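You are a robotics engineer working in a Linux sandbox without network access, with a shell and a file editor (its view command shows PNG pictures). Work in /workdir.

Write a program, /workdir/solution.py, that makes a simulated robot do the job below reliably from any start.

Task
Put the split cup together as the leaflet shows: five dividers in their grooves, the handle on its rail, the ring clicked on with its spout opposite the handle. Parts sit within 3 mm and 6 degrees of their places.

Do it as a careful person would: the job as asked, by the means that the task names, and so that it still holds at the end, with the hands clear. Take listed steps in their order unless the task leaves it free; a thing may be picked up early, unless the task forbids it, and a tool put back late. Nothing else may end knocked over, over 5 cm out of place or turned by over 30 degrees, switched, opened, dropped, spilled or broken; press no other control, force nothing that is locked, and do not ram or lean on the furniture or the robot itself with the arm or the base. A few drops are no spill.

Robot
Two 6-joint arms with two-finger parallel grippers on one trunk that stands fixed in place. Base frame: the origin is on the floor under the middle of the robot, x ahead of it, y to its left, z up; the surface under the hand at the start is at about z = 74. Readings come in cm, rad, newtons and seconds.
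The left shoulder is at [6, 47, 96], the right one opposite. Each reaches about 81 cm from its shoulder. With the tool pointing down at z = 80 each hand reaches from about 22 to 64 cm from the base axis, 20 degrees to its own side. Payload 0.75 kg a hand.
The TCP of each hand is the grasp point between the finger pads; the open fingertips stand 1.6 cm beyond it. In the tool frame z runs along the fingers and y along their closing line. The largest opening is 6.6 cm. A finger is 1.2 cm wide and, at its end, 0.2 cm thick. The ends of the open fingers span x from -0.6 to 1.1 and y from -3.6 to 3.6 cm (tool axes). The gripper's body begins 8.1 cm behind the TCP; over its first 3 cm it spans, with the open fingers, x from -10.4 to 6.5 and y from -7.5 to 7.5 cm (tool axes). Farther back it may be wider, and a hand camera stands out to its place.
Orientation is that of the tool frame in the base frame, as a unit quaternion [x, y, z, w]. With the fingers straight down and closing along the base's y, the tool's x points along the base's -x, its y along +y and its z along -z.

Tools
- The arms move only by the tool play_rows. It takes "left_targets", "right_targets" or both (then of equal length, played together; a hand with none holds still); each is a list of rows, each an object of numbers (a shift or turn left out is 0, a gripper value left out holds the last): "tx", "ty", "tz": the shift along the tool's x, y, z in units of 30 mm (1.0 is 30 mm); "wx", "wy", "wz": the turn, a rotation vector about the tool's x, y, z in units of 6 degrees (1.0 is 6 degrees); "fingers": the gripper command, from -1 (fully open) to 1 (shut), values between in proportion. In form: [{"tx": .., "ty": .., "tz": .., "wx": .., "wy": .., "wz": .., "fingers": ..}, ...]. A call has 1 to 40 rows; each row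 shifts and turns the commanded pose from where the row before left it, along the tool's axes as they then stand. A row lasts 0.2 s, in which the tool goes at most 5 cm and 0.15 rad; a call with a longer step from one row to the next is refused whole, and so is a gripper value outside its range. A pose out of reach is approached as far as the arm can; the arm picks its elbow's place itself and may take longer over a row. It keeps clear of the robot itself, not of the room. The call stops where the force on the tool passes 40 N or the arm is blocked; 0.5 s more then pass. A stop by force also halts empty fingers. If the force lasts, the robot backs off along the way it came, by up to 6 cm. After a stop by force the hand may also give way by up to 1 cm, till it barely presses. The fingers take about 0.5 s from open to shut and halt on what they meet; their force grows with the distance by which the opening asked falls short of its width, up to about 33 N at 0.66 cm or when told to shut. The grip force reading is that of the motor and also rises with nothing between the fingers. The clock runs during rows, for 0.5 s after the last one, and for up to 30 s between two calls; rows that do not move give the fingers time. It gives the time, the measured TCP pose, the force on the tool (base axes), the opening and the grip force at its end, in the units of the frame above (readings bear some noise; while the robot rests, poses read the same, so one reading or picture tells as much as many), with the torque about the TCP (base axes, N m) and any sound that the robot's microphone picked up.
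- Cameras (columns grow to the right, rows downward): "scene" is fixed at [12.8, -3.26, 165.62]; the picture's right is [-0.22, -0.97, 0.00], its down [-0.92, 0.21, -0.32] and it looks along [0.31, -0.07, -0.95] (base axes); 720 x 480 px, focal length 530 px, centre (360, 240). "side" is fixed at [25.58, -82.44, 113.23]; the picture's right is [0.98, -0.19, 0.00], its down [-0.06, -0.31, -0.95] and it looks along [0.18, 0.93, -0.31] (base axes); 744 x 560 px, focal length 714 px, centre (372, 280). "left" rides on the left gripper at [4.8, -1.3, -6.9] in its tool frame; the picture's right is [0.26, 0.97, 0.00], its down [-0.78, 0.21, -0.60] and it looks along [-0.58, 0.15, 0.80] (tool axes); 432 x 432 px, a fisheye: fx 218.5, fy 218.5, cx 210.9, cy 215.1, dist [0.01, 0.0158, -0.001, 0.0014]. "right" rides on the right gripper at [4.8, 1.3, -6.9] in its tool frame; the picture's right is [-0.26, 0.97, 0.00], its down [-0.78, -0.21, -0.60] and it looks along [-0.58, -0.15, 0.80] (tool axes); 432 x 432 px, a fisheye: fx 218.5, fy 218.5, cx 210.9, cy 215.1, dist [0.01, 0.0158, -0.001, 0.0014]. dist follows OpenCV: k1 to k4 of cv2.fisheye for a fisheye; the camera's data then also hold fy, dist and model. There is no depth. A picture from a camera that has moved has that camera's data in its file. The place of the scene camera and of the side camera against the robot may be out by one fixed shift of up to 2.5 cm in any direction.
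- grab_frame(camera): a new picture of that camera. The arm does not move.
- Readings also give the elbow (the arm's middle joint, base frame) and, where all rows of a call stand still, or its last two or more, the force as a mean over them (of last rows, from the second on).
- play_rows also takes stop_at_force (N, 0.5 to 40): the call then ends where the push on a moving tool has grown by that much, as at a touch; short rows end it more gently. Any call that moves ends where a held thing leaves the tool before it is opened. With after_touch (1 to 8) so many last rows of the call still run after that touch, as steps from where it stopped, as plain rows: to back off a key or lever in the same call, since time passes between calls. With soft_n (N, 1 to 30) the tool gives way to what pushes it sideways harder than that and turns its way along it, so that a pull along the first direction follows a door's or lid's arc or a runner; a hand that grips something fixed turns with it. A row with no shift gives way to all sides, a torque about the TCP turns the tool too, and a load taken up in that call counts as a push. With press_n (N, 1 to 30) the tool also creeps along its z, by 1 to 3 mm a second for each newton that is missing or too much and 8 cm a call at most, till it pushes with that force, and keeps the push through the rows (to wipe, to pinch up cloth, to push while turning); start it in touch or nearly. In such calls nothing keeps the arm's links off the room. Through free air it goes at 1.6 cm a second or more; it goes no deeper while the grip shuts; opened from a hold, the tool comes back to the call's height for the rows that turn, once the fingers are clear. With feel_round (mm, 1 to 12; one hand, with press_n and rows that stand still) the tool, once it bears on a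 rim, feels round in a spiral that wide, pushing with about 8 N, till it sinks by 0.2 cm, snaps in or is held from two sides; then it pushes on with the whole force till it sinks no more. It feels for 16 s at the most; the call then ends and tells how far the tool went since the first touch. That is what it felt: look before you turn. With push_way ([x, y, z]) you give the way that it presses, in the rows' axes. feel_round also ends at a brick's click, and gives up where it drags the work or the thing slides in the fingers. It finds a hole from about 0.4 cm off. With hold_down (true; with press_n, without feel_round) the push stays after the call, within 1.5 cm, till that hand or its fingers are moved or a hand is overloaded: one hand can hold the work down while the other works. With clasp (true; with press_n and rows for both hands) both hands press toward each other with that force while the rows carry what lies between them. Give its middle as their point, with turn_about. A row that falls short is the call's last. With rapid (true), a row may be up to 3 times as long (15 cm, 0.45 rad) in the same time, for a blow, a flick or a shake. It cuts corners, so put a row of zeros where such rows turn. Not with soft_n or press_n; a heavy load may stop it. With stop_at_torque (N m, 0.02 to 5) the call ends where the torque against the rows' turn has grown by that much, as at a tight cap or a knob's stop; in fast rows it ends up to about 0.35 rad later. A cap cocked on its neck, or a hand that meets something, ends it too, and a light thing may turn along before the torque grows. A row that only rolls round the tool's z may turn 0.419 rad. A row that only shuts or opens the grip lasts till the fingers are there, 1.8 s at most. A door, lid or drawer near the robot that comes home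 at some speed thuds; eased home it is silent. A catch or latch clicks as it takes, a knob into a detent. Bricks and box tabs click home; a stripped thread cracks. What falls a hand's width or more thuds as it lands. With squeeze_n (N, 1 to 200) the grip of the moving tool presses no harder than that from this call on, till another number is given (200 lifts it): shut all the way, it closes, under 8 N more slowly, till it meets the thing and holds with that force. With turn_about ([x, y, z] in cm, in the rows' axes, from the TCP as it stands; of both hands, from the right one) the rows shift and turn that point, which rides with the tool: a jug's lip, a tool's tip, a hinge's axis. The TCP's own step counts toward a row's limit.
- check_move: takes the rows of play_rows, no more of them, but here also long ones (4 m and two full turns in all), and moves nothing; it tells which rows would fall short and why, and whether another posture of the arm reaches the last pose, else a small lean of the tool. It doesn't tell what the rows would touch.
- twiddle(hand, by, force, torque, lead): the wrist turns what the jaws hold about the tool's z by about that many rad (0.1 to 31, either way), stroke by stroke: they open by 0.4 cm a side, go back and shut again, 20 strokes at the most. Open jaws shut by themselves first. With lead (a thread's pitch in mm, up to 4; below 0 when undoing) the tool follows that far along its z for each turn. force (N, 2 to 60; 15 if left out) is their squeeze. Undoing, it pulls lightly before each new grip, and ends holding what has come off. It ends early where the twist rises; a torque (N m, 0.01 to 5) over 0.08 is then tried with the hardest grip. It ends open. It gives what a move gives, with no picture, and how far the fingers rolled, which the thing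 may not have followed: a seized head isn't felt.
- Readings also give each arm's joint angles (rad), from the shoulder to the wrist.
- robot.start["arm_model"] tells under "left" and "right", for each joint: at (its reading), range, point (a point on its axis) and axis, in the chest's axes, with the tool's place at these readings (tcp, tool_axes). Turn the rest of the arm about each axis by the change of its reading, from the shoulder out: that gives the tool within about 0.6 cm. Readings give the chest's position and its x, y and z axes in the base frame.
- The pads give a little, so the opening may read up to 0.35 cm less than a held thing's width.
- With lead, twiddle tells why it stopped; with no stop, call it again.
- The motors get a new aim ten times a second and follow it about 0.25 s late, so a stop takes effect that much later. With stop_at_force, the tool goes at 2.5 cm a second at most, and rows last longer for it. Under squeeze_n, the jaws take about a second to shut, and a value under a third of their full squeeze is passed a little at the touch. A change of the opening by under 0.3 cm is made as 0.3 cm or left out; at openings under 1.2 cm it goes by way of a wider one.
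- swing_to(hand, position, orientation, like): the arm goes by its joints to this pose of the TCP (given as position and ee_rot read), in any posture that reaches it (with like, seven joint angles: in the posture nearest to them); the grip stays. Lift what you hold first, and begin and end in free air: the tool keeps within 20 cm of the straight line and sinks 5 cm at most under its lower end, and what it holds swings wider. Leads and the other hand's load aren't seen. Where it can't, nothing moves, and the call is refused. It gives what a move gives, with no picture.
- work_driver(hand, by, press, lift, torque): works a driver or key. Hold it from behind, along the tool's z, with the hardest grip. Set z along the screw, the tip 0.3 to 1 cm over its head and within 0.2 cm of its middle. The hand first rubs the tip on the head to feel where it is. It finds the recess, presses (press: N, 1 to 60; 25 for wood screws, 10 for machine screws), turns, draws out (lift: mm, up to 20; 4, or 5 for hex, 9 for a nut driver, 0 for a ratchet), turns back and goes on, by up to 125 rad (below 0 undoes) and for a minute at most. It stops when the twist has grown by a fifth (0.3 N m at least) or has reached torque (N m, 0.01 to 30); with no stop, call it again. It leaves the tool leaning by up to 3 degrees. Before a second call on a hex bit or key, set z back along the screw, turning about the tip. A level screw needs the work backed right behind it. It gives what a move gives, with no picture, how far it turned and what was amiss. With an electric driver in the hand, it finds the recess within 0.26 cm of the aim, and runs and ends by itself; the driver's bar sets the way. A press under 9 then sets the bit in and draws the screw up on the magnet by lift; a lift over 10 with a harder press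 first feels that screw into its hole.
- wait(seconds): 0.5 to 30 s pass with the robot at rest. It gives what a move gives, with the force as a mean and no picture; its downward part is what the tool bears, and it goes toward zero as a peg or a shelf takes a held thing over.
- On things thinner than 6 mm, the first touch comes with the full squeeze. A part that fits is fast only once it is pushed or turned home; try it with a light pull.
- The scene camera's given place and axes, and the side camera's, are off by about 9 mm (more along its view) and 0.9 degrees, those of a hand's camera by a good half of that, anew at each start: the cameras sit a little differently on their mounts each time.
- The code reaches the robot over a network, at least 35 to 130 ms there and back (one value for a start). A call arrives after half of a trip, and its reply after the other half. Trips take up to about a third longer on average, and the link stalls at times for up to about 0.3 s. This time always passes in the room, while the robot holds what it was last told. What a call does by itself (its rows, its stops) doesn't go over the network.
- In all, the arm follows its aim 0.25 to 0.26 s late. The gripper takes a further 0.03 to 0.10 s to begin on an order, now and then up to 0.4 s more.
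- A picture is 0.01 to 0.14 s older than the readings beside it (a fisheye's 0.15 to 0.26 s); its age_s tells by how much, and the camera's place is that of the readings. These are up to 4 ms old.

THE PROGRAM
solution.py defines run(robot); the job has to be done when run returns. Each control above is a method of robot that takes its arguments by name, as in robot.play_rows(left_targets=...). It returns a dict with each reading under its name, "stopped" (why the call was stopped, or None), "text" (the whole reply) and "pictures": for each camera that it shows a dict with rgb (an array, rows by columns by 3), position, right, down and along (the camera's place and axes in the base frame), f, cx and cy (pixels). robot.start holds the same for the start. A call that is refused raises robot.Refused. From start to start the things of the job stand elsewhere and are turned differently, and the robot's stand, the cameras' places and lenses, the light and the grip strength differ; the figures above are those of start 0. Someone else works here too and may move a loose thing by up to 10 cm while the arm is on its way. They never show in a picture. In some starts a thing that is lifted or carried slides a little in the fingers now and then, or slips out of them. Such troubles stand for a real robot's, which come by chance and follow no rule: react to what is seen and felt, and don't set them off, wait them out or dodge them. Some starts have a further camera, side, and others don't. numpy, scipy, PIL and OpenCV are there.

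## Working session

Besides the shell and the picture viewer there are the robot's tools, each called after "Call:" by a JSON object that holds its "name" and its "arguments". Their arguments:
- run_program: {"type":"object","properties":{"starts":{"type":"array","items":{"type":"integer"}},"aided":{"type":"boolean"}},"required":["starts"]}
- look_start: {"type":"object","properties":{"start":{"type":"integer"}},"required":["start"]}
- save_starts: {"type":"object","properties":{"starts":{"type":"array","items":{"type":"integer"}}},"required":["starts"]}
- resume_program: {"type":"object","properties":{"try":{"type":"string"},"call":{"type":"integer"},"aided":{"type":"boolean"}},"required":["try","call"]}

Start 0 reads:
t: 0.0
left_position: [33.5, 11.3, 104.64]
left_ee_rot: [0.003, 1.0, 0.009, -0.007]
left_ft_force: [-0.4, 0.5, 0.6]
left_wrist_torque: [0.03, -0.01, 0.03]
left_finger_gap: 6.6
left_grasp_force: 0.1
left_joint angles: [0.915, 0.339, 0.0, 1.155, 0.0, 1.67, 0.909]
left_elbow: [15.48, 34.6, 122.28]
right_position: [37.92, -17.23, 97.87]
right_ee_rot: [-0.003, 1.0, -0.006, -0.008]
right_ft_force: [0.4, 0.2, 0.6]
right_wrist_torque: [-0.01, -0.02, 0.02]
right_finger_gap: 6.6
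right_grasp_force: 0.1
right_joint angles: [0.75, 0.298, 0.0, 1.443, 0.002, 1.421, 0.744]
right_elbow: [16.61, -37.09, 122.9]
chest position: [-0.0, -0.01, 95.99]
chest axes: [[1.0, -0.0002, 0.0], [0.0002, 1.0, 0.0], [0.0, 0.0, 1.0]]
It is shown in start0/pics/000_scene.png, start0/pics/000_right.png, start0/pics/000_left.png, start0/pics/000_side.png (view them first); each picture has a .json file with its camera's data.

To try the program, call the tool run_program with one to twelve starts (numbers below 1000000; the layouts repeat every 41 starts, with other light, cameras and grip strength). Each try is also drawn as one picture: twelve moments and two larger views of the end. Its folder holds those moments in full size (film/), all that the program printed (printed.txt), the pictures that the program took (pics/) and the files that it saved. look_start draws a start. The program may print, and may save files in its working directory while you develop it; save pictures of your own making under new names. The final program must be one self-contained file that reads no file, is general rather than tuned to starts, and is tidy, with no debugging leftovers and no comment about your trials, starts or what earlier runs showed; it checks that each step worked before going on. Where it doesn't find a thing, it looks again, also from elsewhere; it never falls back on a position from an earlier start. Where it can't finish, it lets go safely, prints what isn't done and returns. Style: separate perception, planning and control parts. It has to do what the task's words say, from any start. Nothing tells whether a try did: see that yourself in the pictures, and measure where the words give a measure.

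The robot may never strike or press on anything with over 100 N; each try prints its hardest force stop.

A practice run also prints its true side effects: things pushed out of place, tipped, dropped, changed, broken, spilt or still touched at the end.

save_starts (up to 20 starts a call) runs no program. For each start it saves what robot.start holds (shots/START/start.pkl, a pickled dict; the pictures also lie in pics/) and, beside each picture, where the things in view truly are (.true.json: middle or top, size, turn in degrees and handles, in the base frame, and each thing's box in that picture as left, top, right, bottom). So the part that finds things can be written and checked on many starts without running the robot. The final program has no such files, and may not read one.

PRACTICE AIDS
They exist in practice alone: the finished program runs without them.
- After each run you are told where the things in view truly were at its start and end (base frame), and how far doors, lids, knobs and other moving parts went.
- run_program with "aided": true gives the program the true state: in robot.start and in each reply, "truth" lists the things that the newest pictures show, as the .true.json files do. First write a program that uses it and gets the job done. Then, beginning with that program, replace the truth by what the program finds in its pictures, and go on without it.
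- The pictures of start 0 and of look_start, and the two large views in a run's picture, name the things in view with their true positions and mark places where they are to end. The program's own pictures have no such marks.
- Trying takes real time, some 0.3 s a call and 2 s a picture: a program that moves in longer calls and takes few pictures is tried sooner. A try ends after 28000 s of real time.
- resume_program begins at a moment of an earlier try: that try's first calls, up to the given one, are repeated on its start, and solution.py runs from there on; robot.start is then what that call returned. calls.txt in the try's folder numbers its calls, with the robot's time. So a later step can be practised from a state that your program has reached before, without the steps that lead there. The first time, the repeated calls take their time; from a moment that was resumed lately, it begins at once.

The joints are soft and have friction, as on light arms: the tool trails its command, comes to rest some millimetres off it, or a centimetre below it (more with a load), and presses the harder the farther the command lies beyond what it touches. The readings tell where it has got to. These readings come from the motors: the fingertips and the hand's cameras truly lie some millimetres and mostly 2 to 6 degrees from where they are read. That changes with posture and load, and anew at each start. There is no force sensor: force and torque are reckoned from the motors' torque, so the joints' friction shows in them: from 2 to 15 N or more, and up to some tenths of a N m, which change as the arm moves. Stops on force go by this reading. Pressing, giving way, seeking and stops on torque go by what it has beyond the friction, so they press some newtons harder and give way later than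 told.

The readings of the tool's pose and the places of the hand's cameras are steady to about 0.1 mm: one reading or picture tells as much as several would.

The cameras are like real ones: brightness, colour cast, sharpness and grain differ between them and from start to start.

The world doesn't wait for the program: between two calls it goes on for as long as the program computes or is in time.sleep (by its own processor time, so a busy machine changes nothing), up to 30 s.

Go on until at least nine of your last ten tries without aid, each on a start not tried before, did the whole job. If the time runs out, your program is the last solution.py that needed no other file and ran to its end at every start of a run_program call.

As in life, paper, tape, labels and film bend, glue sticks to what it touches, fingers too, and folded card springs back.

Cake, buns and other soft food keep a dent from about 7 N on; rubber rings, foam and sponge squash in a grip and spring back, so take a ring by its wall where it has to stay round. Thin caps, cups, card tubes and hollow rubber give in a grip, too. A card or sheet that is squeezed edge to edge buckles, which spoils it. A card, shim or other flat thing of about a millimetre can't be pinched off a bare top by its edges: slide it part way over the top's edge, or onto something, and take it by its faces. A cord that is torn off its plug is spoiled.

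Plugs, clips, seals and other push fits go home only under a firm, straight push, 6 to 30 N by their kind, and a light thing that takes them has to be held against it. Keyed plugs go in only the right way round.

```bash
cd /workdir; ls -laR . | head -50; cat start0/pics/*.json; nproc; free -g; python3 -c "import sys,numpy,scipy,cv2,PIL; print(sys.version,numpy.__version__,scipy.__version__,cv2.__version__,PIL.__version__)"
```

```text
.:
total 16
drwxr-xr-x  4 agent agent 4096 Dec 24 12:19 .
drwxr-xr-x 22 root  root  4096 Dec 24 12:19 ..
drwxr-xr-x  2 agent agent 4096 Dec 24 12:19 pics
drwxr-xr-x  3 agent agent 4096 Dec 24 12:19 start0

./pics:
total 8
drwxr-xr-x 2 agent agent 4096 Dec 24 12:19 .
drwxr-xr-x 4 agent agent 4096 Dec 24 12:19 ..

./start0:
total 12
drwxr-xr-x 3 agent agent 4096 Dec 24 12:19 .
drwxr-xr-x 4 agent agent 4096 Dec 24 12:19 ..
drwxr-xr-x 2 agent agent 4096 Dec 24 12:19 pics

./start0/pics:
total 1636
drwxr-xr-x 2 agent agent   4096 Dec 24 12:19 .
drwxr-xr-x 3 agent agent   4096 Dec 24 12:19 ..
-rw-r--r-- 1 agent agent    266 Jan  1  1970 000_left.json
-rw-r--r-- 1 agent agent 262133 Jan  1  1970 000_left.png
-rw-r--r-- 1 agent agent    266 Jan  1  1970 000_right.json
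-rw-r--r-- 1 agent agent 273494 Jan  1  1970 000_right.png
-rw-r--r-- 1 agent agent    196 Jan  1  1970 000_scene.json
-rw-r--r-- 1 agent agent 480374 Jan  1  1970 000_scene.png
-rw-r--r-- 1 agent agent    197 Jan  1  1970 000_side.json
-rw-r--r-- 1 agent agent 629666 Jan  1  1970 000_side.png
{"position": [28.71, 9.98, 111.62], "right": [-0.2501, 0.968, 0.0218], "down": [0.7841, 0.1893, 0.5911], "along": [0.568, 0.1649, -0.8064], "f": 218.5, "cx": 210.9, "cy": 215.1, "fy": 218.5, "dist": [0.01, 0.0158, -0.001, 0.0014], "model": "fisheye", "age_s": 0.214}{"position": [33.17, -15.82, 104.85], "right": [0.2517, 0.9677, -0.0153], "down": [0.785, -0.1949, 0.588], "along": [0.566, -0.16, -0.8087], "f": 218.5, "cx": 210.9, "cy": 215.1, "fy": 218.5, "dist": [0.01, 0.0158, -0.001, 0.0014], "model": "fisheye", "age_s": 0.21}{"position": [12.8, -3.26, 165.62], "right": [-0.2225, -0.9749, 0.0], "down": [-0.9234, 0.2107, -0.3209], "along": [0.3129, -0.0714, -0.9471], "f": 529.6, "cx": 360.0, "cy": 240.0, "age_s": 0.054}{"position": [25.58, -82.44, 113.23], "right": [0.9826, -0.1857, 0.0], "down": [-0.0585, -0.3094, -0.9491], "along": [0.1762, 0.9326, -0.3148], "f": 714.0, "cx": 372.0, "cy": 280.0, "age_s": 0.083}2
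               total        used        free      shared  buff/cache   available
Mem:               3           0           3           0           0           3
Swap:              0           0           0
3.13.15 (main, Aug  5 2026, 12:25:43) [GCC 15.3.0] 2.3.5 1.16.1 4.12.0 12.3.0
```

View /workdir/start0/pics/000_scene.png

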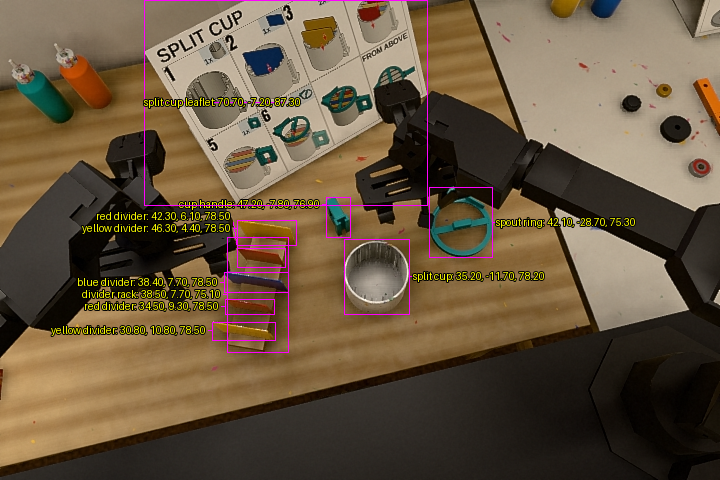

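View /workdir/start0/pics/000_side.png

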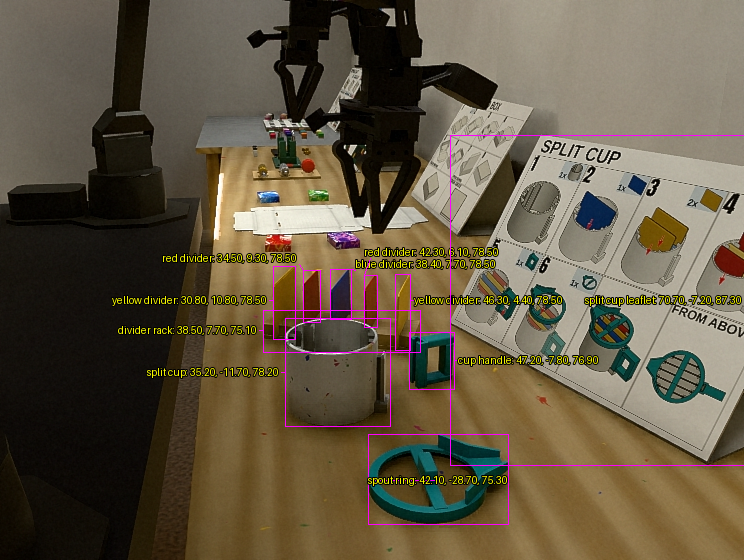

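View /workdir/start0/pics/000_left.png

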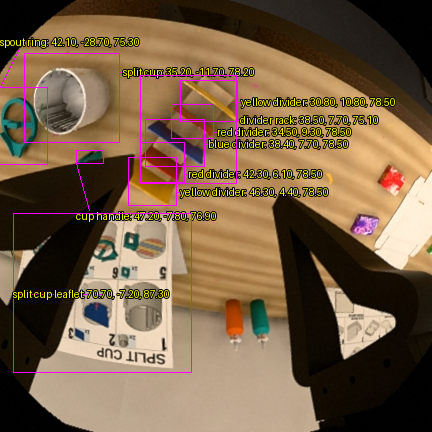

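View /workdir/start0/pics/000_right.png

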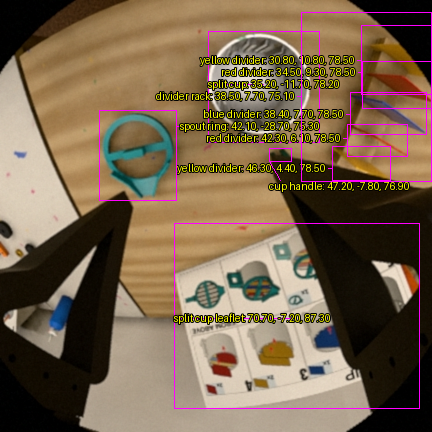

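Call:
{"name": "save_starts", "arguments": {"starts": [0,1,2,3,4,5,6,7,8,9,10,11,12,13,14,15,16,17,18,19]}}

```text
shots/0: start.pkl, pics/000_scene.true.json, pics/000_right.true.json, pics/000_left.true.json, pics/000_side.true.json
shots/1: start.pkl, pics/000_scene.true.json, pics/000_right.true.json, pics/000_left.true.json, pics/000_side.true.json
shots/2: start.pkl, pics/000_scene.true.json, pics/000_right.true.json, pics/000_left.true.json, pics/000_side.true.json
shots/3: start.pkl, pics/000_scene.true.json, pics/000_right.true.json, pics/000_left.true.json, pics/000_side.true.json
shots/4: start.pkl, pics/000_scene.true.json, pics/000_right.true.json, pics/000_left.true.json, pics/000_side.true.json
shots/5: start.pkl, pics/000_scene.true.json, pics/000_right.true.json, pics/000_left.true.json, pics/000_side.true.json
shots/6: start.pkl, pics/000_scene.true.json, pics/000_right.true.json, pics/000_left.true.json, pics/000_side.true.json
shots/7: start.pkl, pics/000_scene.true.json, pics/000_right.true.json, pics/000_left.true.json, pics/000_side.true.json
shots/8: start.pkl, pics/000_scene.true.json, pics/000_right.true.json, pics/000_left.true.json, pics/000_side.true.json
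shots/9: start.pkl, pics/000_scene.true.json, pics/000_right.true.json, pics/000_left.true.json, pics/000_side.true.json
shots/10: start.pkl, pics/000_scene.true.json, pics/000_right.true.json, pics/000_left.true.json, pics/000_side.true.json
shots/11: start.pkl, pics/000_scene.true.json, pics/000_right.true.json, pics/000_left.true.json, pics/000_side.true.json
shots/12: start.pkl, pics/000_scene.true.json, pics/000_right.true.json, pics/000_left.true.json, pics/000_side.true.json
shots/13: start.pkl, pics/000_scene.true.json, pics/000_right.true.json, pics/000_left.true.json, pics/000_side.true.json
shots/14: start.pkl, pics/000_scene.true.json, pics/000_right.true.json, pics/000_left.true.json, pics/000_side.true.json
shots/15: start.pkl, pics/000_scene.true.json, pics/000_right.true.json, pics/000_left.true.json, pics/000_side.true.json
shots/16: start.pkl, pics/000_scene.true.json, pics/000_right.true.json, pics/000_left.true.json, pics/000_side.true.json
shots/17: start.pkl, pics/000_scene.true.json, pics/000_right.true.json, pics/000_left.true.json, pics/000_side.true.json
shots/18: start.pkl, pics/000_scene.true.json, pics/000_right.true.json, pics/000_left.true.json, pics/000_side.true.json
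shots/19: start.pkl, pics/000_scene.true.json, pics/000_right.true.json, pics/000_left.true.json, pics/000_side.true.json
```

Call:
{"name": "save_starts", "arguments": {"starts": [20,21,22,23,24,25,26,27,28,29,30,31,32,33,34,35,36,37,38,39]}}

```text
shots/20: start.pkl, pics/000_scene.true.json, pics/000_right.true.json, pics/000_left.true.json, pics/000_side.true.json
shots/21: start.pkl, pics/000_scene.true.json, pics/000_right.true.json, pics/000_left.true.json, pics/000_side.true.json
shots/22: start.pkl, pics/000_scene.true.json, pics/000_right.true.json, pics/000_left.true.json, pics/000_side.true.json
shots/23: start.pkl, pics/000_scene.true.json, pics/000_right.true.json, pics/000_left.true.json, pics/000_side.true.json
shots/24: start.pkl, pics/000_scene.true.json, pics/000_right.true.json, pics/000_left.true.json, pics/000_side.true.json
shots/25: start.pkl, pics/000_scene.true.json, pics/000_right.true.json, pics/000_left.true.json, pics/000_side.true.json
shots/26: start.pkl, pics/000_scene.true.json, pics/000_right.true.json, pics/000_left.true.json, pics/000_side.true.json
shots/27: start.pkl, pics/000_scene.true.json, pics/000_right.true.json, pics/000_left.true.json, pics/000_side.true.json
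shots/28: start.pkl, pics/000_scene.true.json, pics/000_right.true.json, pics/000_left.true.json, pics/000_side.true.json
shots/29: start.pkl, pics/000_scene.true.json, pics/000_right.true.json, pics/000_left.true.json, pics/000_side.true.json
shots/30: start.pkl, pics/000_scene.true.json, pics/000_right.true.json, pics/000_left.true.json, pics/000_side.true.json
shots/31: start.pkl, pics/000_scene.true.json, pics/000_right.true.json, pics/000_left.true.json, pics/000_side.true.json
shots/32: start.pkl, pics/000_scene.true.json, pics/000_right.true.json, pics/000_left.true.json, pics/000_side.true.json
shots/33: start.pkl, pics/000_scene.true.json, pics/000_right.true.json, pics/000_left.true.json, pics/000_side.true.json
shots/34: start.pkl, pics/000_scene.true.json, pics/000_right.true.json, pics/000_left.true.json, pics/000_side.true.json
shots/35: start.pkl, pics/000_scene.true.json, pics/000_right.true.json, pics/000_left.true.json, pics/000_side.true.json
shots/36: start.pkl, pics/000_scene.true.json, pics/000_right.true.json, pics/000_left.true.json, pics/000_side.true.json
shots/37: start.pkl, pics/000_scene.true.json, pics/000_right.true.json, pics/000_left.true.json, pics/000_side.true.json
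shots/38: start.pkl, pics/000_scene.true.json, pics/000_right.true.json, pics/000_left.true.json, pics/000_side.true.json
shots/39: start.pkl, pics/000_scene.true.json, pics/000_right.true.json, pics/000_left.true.json, pics/000_side.true.json
```

```bash
cd /workdir; ls -R shots/0; cat shots/0/pics/000_scene.true.json; echo; python3 -c "
import pickle,pprint
s=pickle.load(open('shots/0/start.pkl','rb'))
for k,v in s.items():
    if k=='pictures':
        for c,p in v.items():
            print(c,{a:(b if a!='rgb' else b.shape) for a,b in p.items()})
    else: print(k,':',v)
"
```

```text
shots/0:
pics
start.pkl

shots/0/pics:
000_left.json
000_left.png
000_left.true.json
000_right.json
000_right.png
000_right.true.json
000_scene.json
000_scene.png
000_scene.true.json
000_side.json
000_side.png
000_side.true.json
{"time_s": 0.0, "things": [{"name": "split cup", "centre": [35.2, -11.7, 78.2], "size": [11.5, 10.2, 8.5], "yaw": -19.0, "tilt": 0, "foot_top_z": [74.0, 82.5], "box": [344, 239, 409, 314]}, {"name": "blue divider", "centre": [38.4, 7.7, 78.5], "size": [9.5, 0.2, 7.9], "yaw": -112.0, "tilt": 2, "foot_top_z": [74.6, 82.5], "box": [224, 272, 288, 292]}, {"name": "yellow divider", "centre": [46.3, 4.4, 78.5], "size": [8.8, 0.2, 7.9], "yaw": -112.0, "tilt": 2, "foot_top_z": [74.6, 82.5], "box": [237, 220, 296, 245]}, {"name": "yellow divider", "centre": [30.8, 10.8, 78.5], "size": [8.8, 0.2, 7.9], "yaw": -112.0, "tilt": 2, "foot_top_z": [74.6, 82.5], "box": [212, 322, 275, 340]}, {"name": "red divider", "centre": [34.5, 9.3, 78.5], "size": [6.6, 0.2, 7.9], "yaw": -112.0, "tilt": 2, "foot_top_z": [74.6, 82.5], "box": [225, 299, 274, 314]}, {"name": "red divider", "centre": [42.3, 6.1, 78.5], "size": [6.6, 0.2, 7.9], "yaw": -112.0, "tilt": 2, "foot_top_z": [74.6, 82.5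], "box": [237, 248, 285, 267]}, {"name": "cup handle", "centre": [47.2, -7.8, 76.9], "size": [5.0, 2.4, 5.8], "yaw": 14.0, "tilt": 0, "foot_top_z": [74.0, 79.8], "box": [326, 197, 350, 237]}, {"name": "spout ring", "centre": [42.1, -28.7, 75.3], "size": [12.8, 10.9, 2.7], "yaw": 179.0, "tilt": 0, "foot_top_z": [74.0, 76.7], "box": [429, 187, 492, 257]}, {"name": "divider rack", "centre": [38.5, 7.7, 75.1], "size": [6.0, 21.0, 2.2], "yaw": -112.0, "tilt": 0, "foot_top_z": [74.0, 76.2], "box": [227, 237, 288, 352]}, {"name": "split cup leaflet", "centre": [70.7, -7.2, 87.3], "size": [42.0, 19.3, 26.5], "yaw": -70.0, "tilt": 0, "foot_top_z": [74.0, 100.5], "box": [144, 0, 427, 205]}]}
stopped : None
text : t: 0.0
left_position: [33.5, 11.3, 104.64]
left_ee_rot: [0.003, 1.0, 0.009, -0.007]
left_ft_force: [-0.4, 0.5, 0.6]
left_wrist_torque: [0.03, -0.01, 0.03]
left_finger_gap: 6.6
left_grasp_force: 0.1
left_joint angles: [0.915, 0.339, 0.0, 1.155, 0.0, 1.67, 0.909]
left_elbow: [15.48, 34.6, 122.28]
right_position: [37.92, -17.23, 97.87]
right_ee_rot: [-0.003, 1.0, -0.006, -0.008]
right_ft_force: [0.4, 0.2, 0.6]
right_wrist_torque: [-0.01, -0.02, 0.02]
right_finger_gap: 6.6
right_grasp_force: 0.1
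right_joint angles: [0.75, 0.298, 0.0, 1.443, 0.002, 1.421, 0.744]
right_elbow: [16.61, -37.09, 122.9]
chest position: [-0.0, -0.01, 95.99]
chest axes: [[1.0, -0.0002, 0.0], [0.0002, 1.0, 0.0], [0.0, 0.0, 1.0]]
t : 0.0
left_position : [33.5, 11.3, 104.64]
left_ee_rot : [0.003, 1.0, 0.009, -0.007]
left_ft_force : [-0.4, 0.5, 0.6]
left_wrist_torque : [0.03, -0.01, 0.03]
left_finger_gap : 6.6
left_grasp_force : 0.1
left_joint angles : [0.915, 0.339, 0.0, 1.155, 0.0, 1.67, 0.909]
left_elbow : [15.48, 34.6, 122.28]
right_position : [37.92, -17.23, 97.87]
right_ee_rot : [-0.003, 1.0, -0.006, -0.008]
right_ft_force : [0.4, 0.2, 0.6]
right_wrist_torque : [-0.01, -0.02, 0.02]
right_finger_gap : 6.6
right_grasp_force : 0.1
right_joint angles : [0.75, 0.298, 0.0, 1.443, 0.002, 1.421, 0.744]
right_elbow : [16.61, -37.09, 122.9]
chest position : [-0.0, -0.01, 95.99]
chest axes : [[1.0, -0.0002, 0.0], [0.0002, 1.0, 0.0], [0.0, 0.0, 1.0]]
scene {'position': array([ 12.8 ,  -3.26, 165.62]), 'right': array([-0.2225, -0.9749,  0.    ]), 'down': array([-0.9234,  0.2107, -0.3209]), 'along': array([ 0.3129, -0.0714, -0.9471]), 'f': 529.6, 'cx': 360.0, 'cy': 240.0, 'age_s': 0.054, 'rgb': (480, 720, 3)}
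right {'position': array([ 33.17, -15.82, 104.85]), 'right': array([ 0.2517,  0.9677, -0.0153]), 'down': array([ 0.785 , -0.1949,  0.588 ]), 'along': array([ 0.566 , -0.16  , -0.8087]), 'f': 218.5, 'cx': 210.9, 'cy': 215.1, 'fy': 218.5, 'dist': array([ 0.01  ,  0.0158, -0.001 ,  0.0014]), 'model': 'fisheye', 'age_s': 0.21, 'rgb': (432, 432, 3)}
left {'position': array([ 28.71,   9.98, 111.62]), 'right': array([-0.2501,  0.968 ,  0.0218]), 'down': array([0.7841, 0.1893, 0.5911]), 'along': array([ 0.568 ,  0.1649, -0.8064]), 'f': 218.5, 'cx': 210.9, 'cy': 215.1, 'fy': 218.5, 'dist': array([ 0.01  ,  0.0158, -0.001 ,  0.0014]), 'model': 'fisheye', 'age_s': 0.214, 'rgb': (432, 432, 3)}
side {'position': array([ 25.58, -82.44, 113.23]), 'right': array([ 0.9826, -0.1857,  0.    ]), 'down': array([-0.0585, -0.3094, -0.9491]), 'along': array([ 0.1762,  0.9326, -0.3148]), 'f': 714.0, 'cx': 372.0, 'cy': 280.0, 'age_s': 0.083, 'rgb': (560, 744, 3)}
arm_model : {'left': {'at': [0.91455, 0.33912, 0.0, 1.15488, 0.0, 1.67063, 0.90897], 'range': [[-3.05433, 3.05433], [-1.81514, 1.22173], [0.0, 0.0], [0.03491, 3.10669], [-3.05433, 3.05433], [-1.8326, 2.19911], [-3.05433, 3.05433]], 'point': [[6.0, 47.0, -4.8], [6.0, 47.0, 0.0], [6.0, 47.0, 0.0], [15.52, 34.65, 26.31], [27.68, 18.85, 27.85], [33.77, 10.95, 28.61], [33.62, 11.14, 18.14]], 'axis': [[0.0, 0.0, -1.0], [0.7923, 0.6102, 0.0], [0.0, 0.0, 0.0], [0.7923, 0.6102, 0.0], [-0.6084, 0.7899, -0.0768], [0.7923, 0.6102, 0.0], [0.014, -0.0183, 0.9997]], 'slides': [False, False, False, False, False, False, False], 'tcp': [33.49, 11.31, 8.64], 'tool_axes': [[-0.9999, 0.0046, 0.0133], [0.0048, 0.9998, 0.0182], [-0.0132, 0.0183, -0.9997]]}, 'right': {'at': [0.74962, 0.2981, 0.0, 1.44304, 0.00157, 1.42122, 0.74334], 'range': [[-3.05433, 3.05433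], [-1.81514, 1.22173], [0.0, 0.0], [0.03491, 3.10669], [-3.05433, 3.05433], [-1.8326, 2.19911], [-3.05433, 3.05433]], 'point': [[6.0, -47.0, -4.81], [6.0, -47.0, 0.0], [6.0, -47.0, 0.0], [16.62, -37.12, 26.93], [31.04, -23.69, 23.54], [38.25, -16.97, 21.84], [38.08, -17.11, 11.37]], 'axis': [[0.0, 0.0, 1.0], [-0.6814, 0.7319, 0.0], [0.0, 0.0, 0.0], [-0.6814, 0.7319, 0.0], [0.7213, 0.6715, -0.1696], [-0.6812, 0.7321, 0.0015], [-0.0163, -0.0131, -0.9998]], 'slides': [False, False, False, False, False, False, False], 'tcp': [37.94, -17.23, 1.87], 'tool_axes': [[-0.9999, -0.0052, 0.0156], [-0.0054, 0.9999, -0.013], [-0.0155, -0.0131, -0.9998]]}}
```

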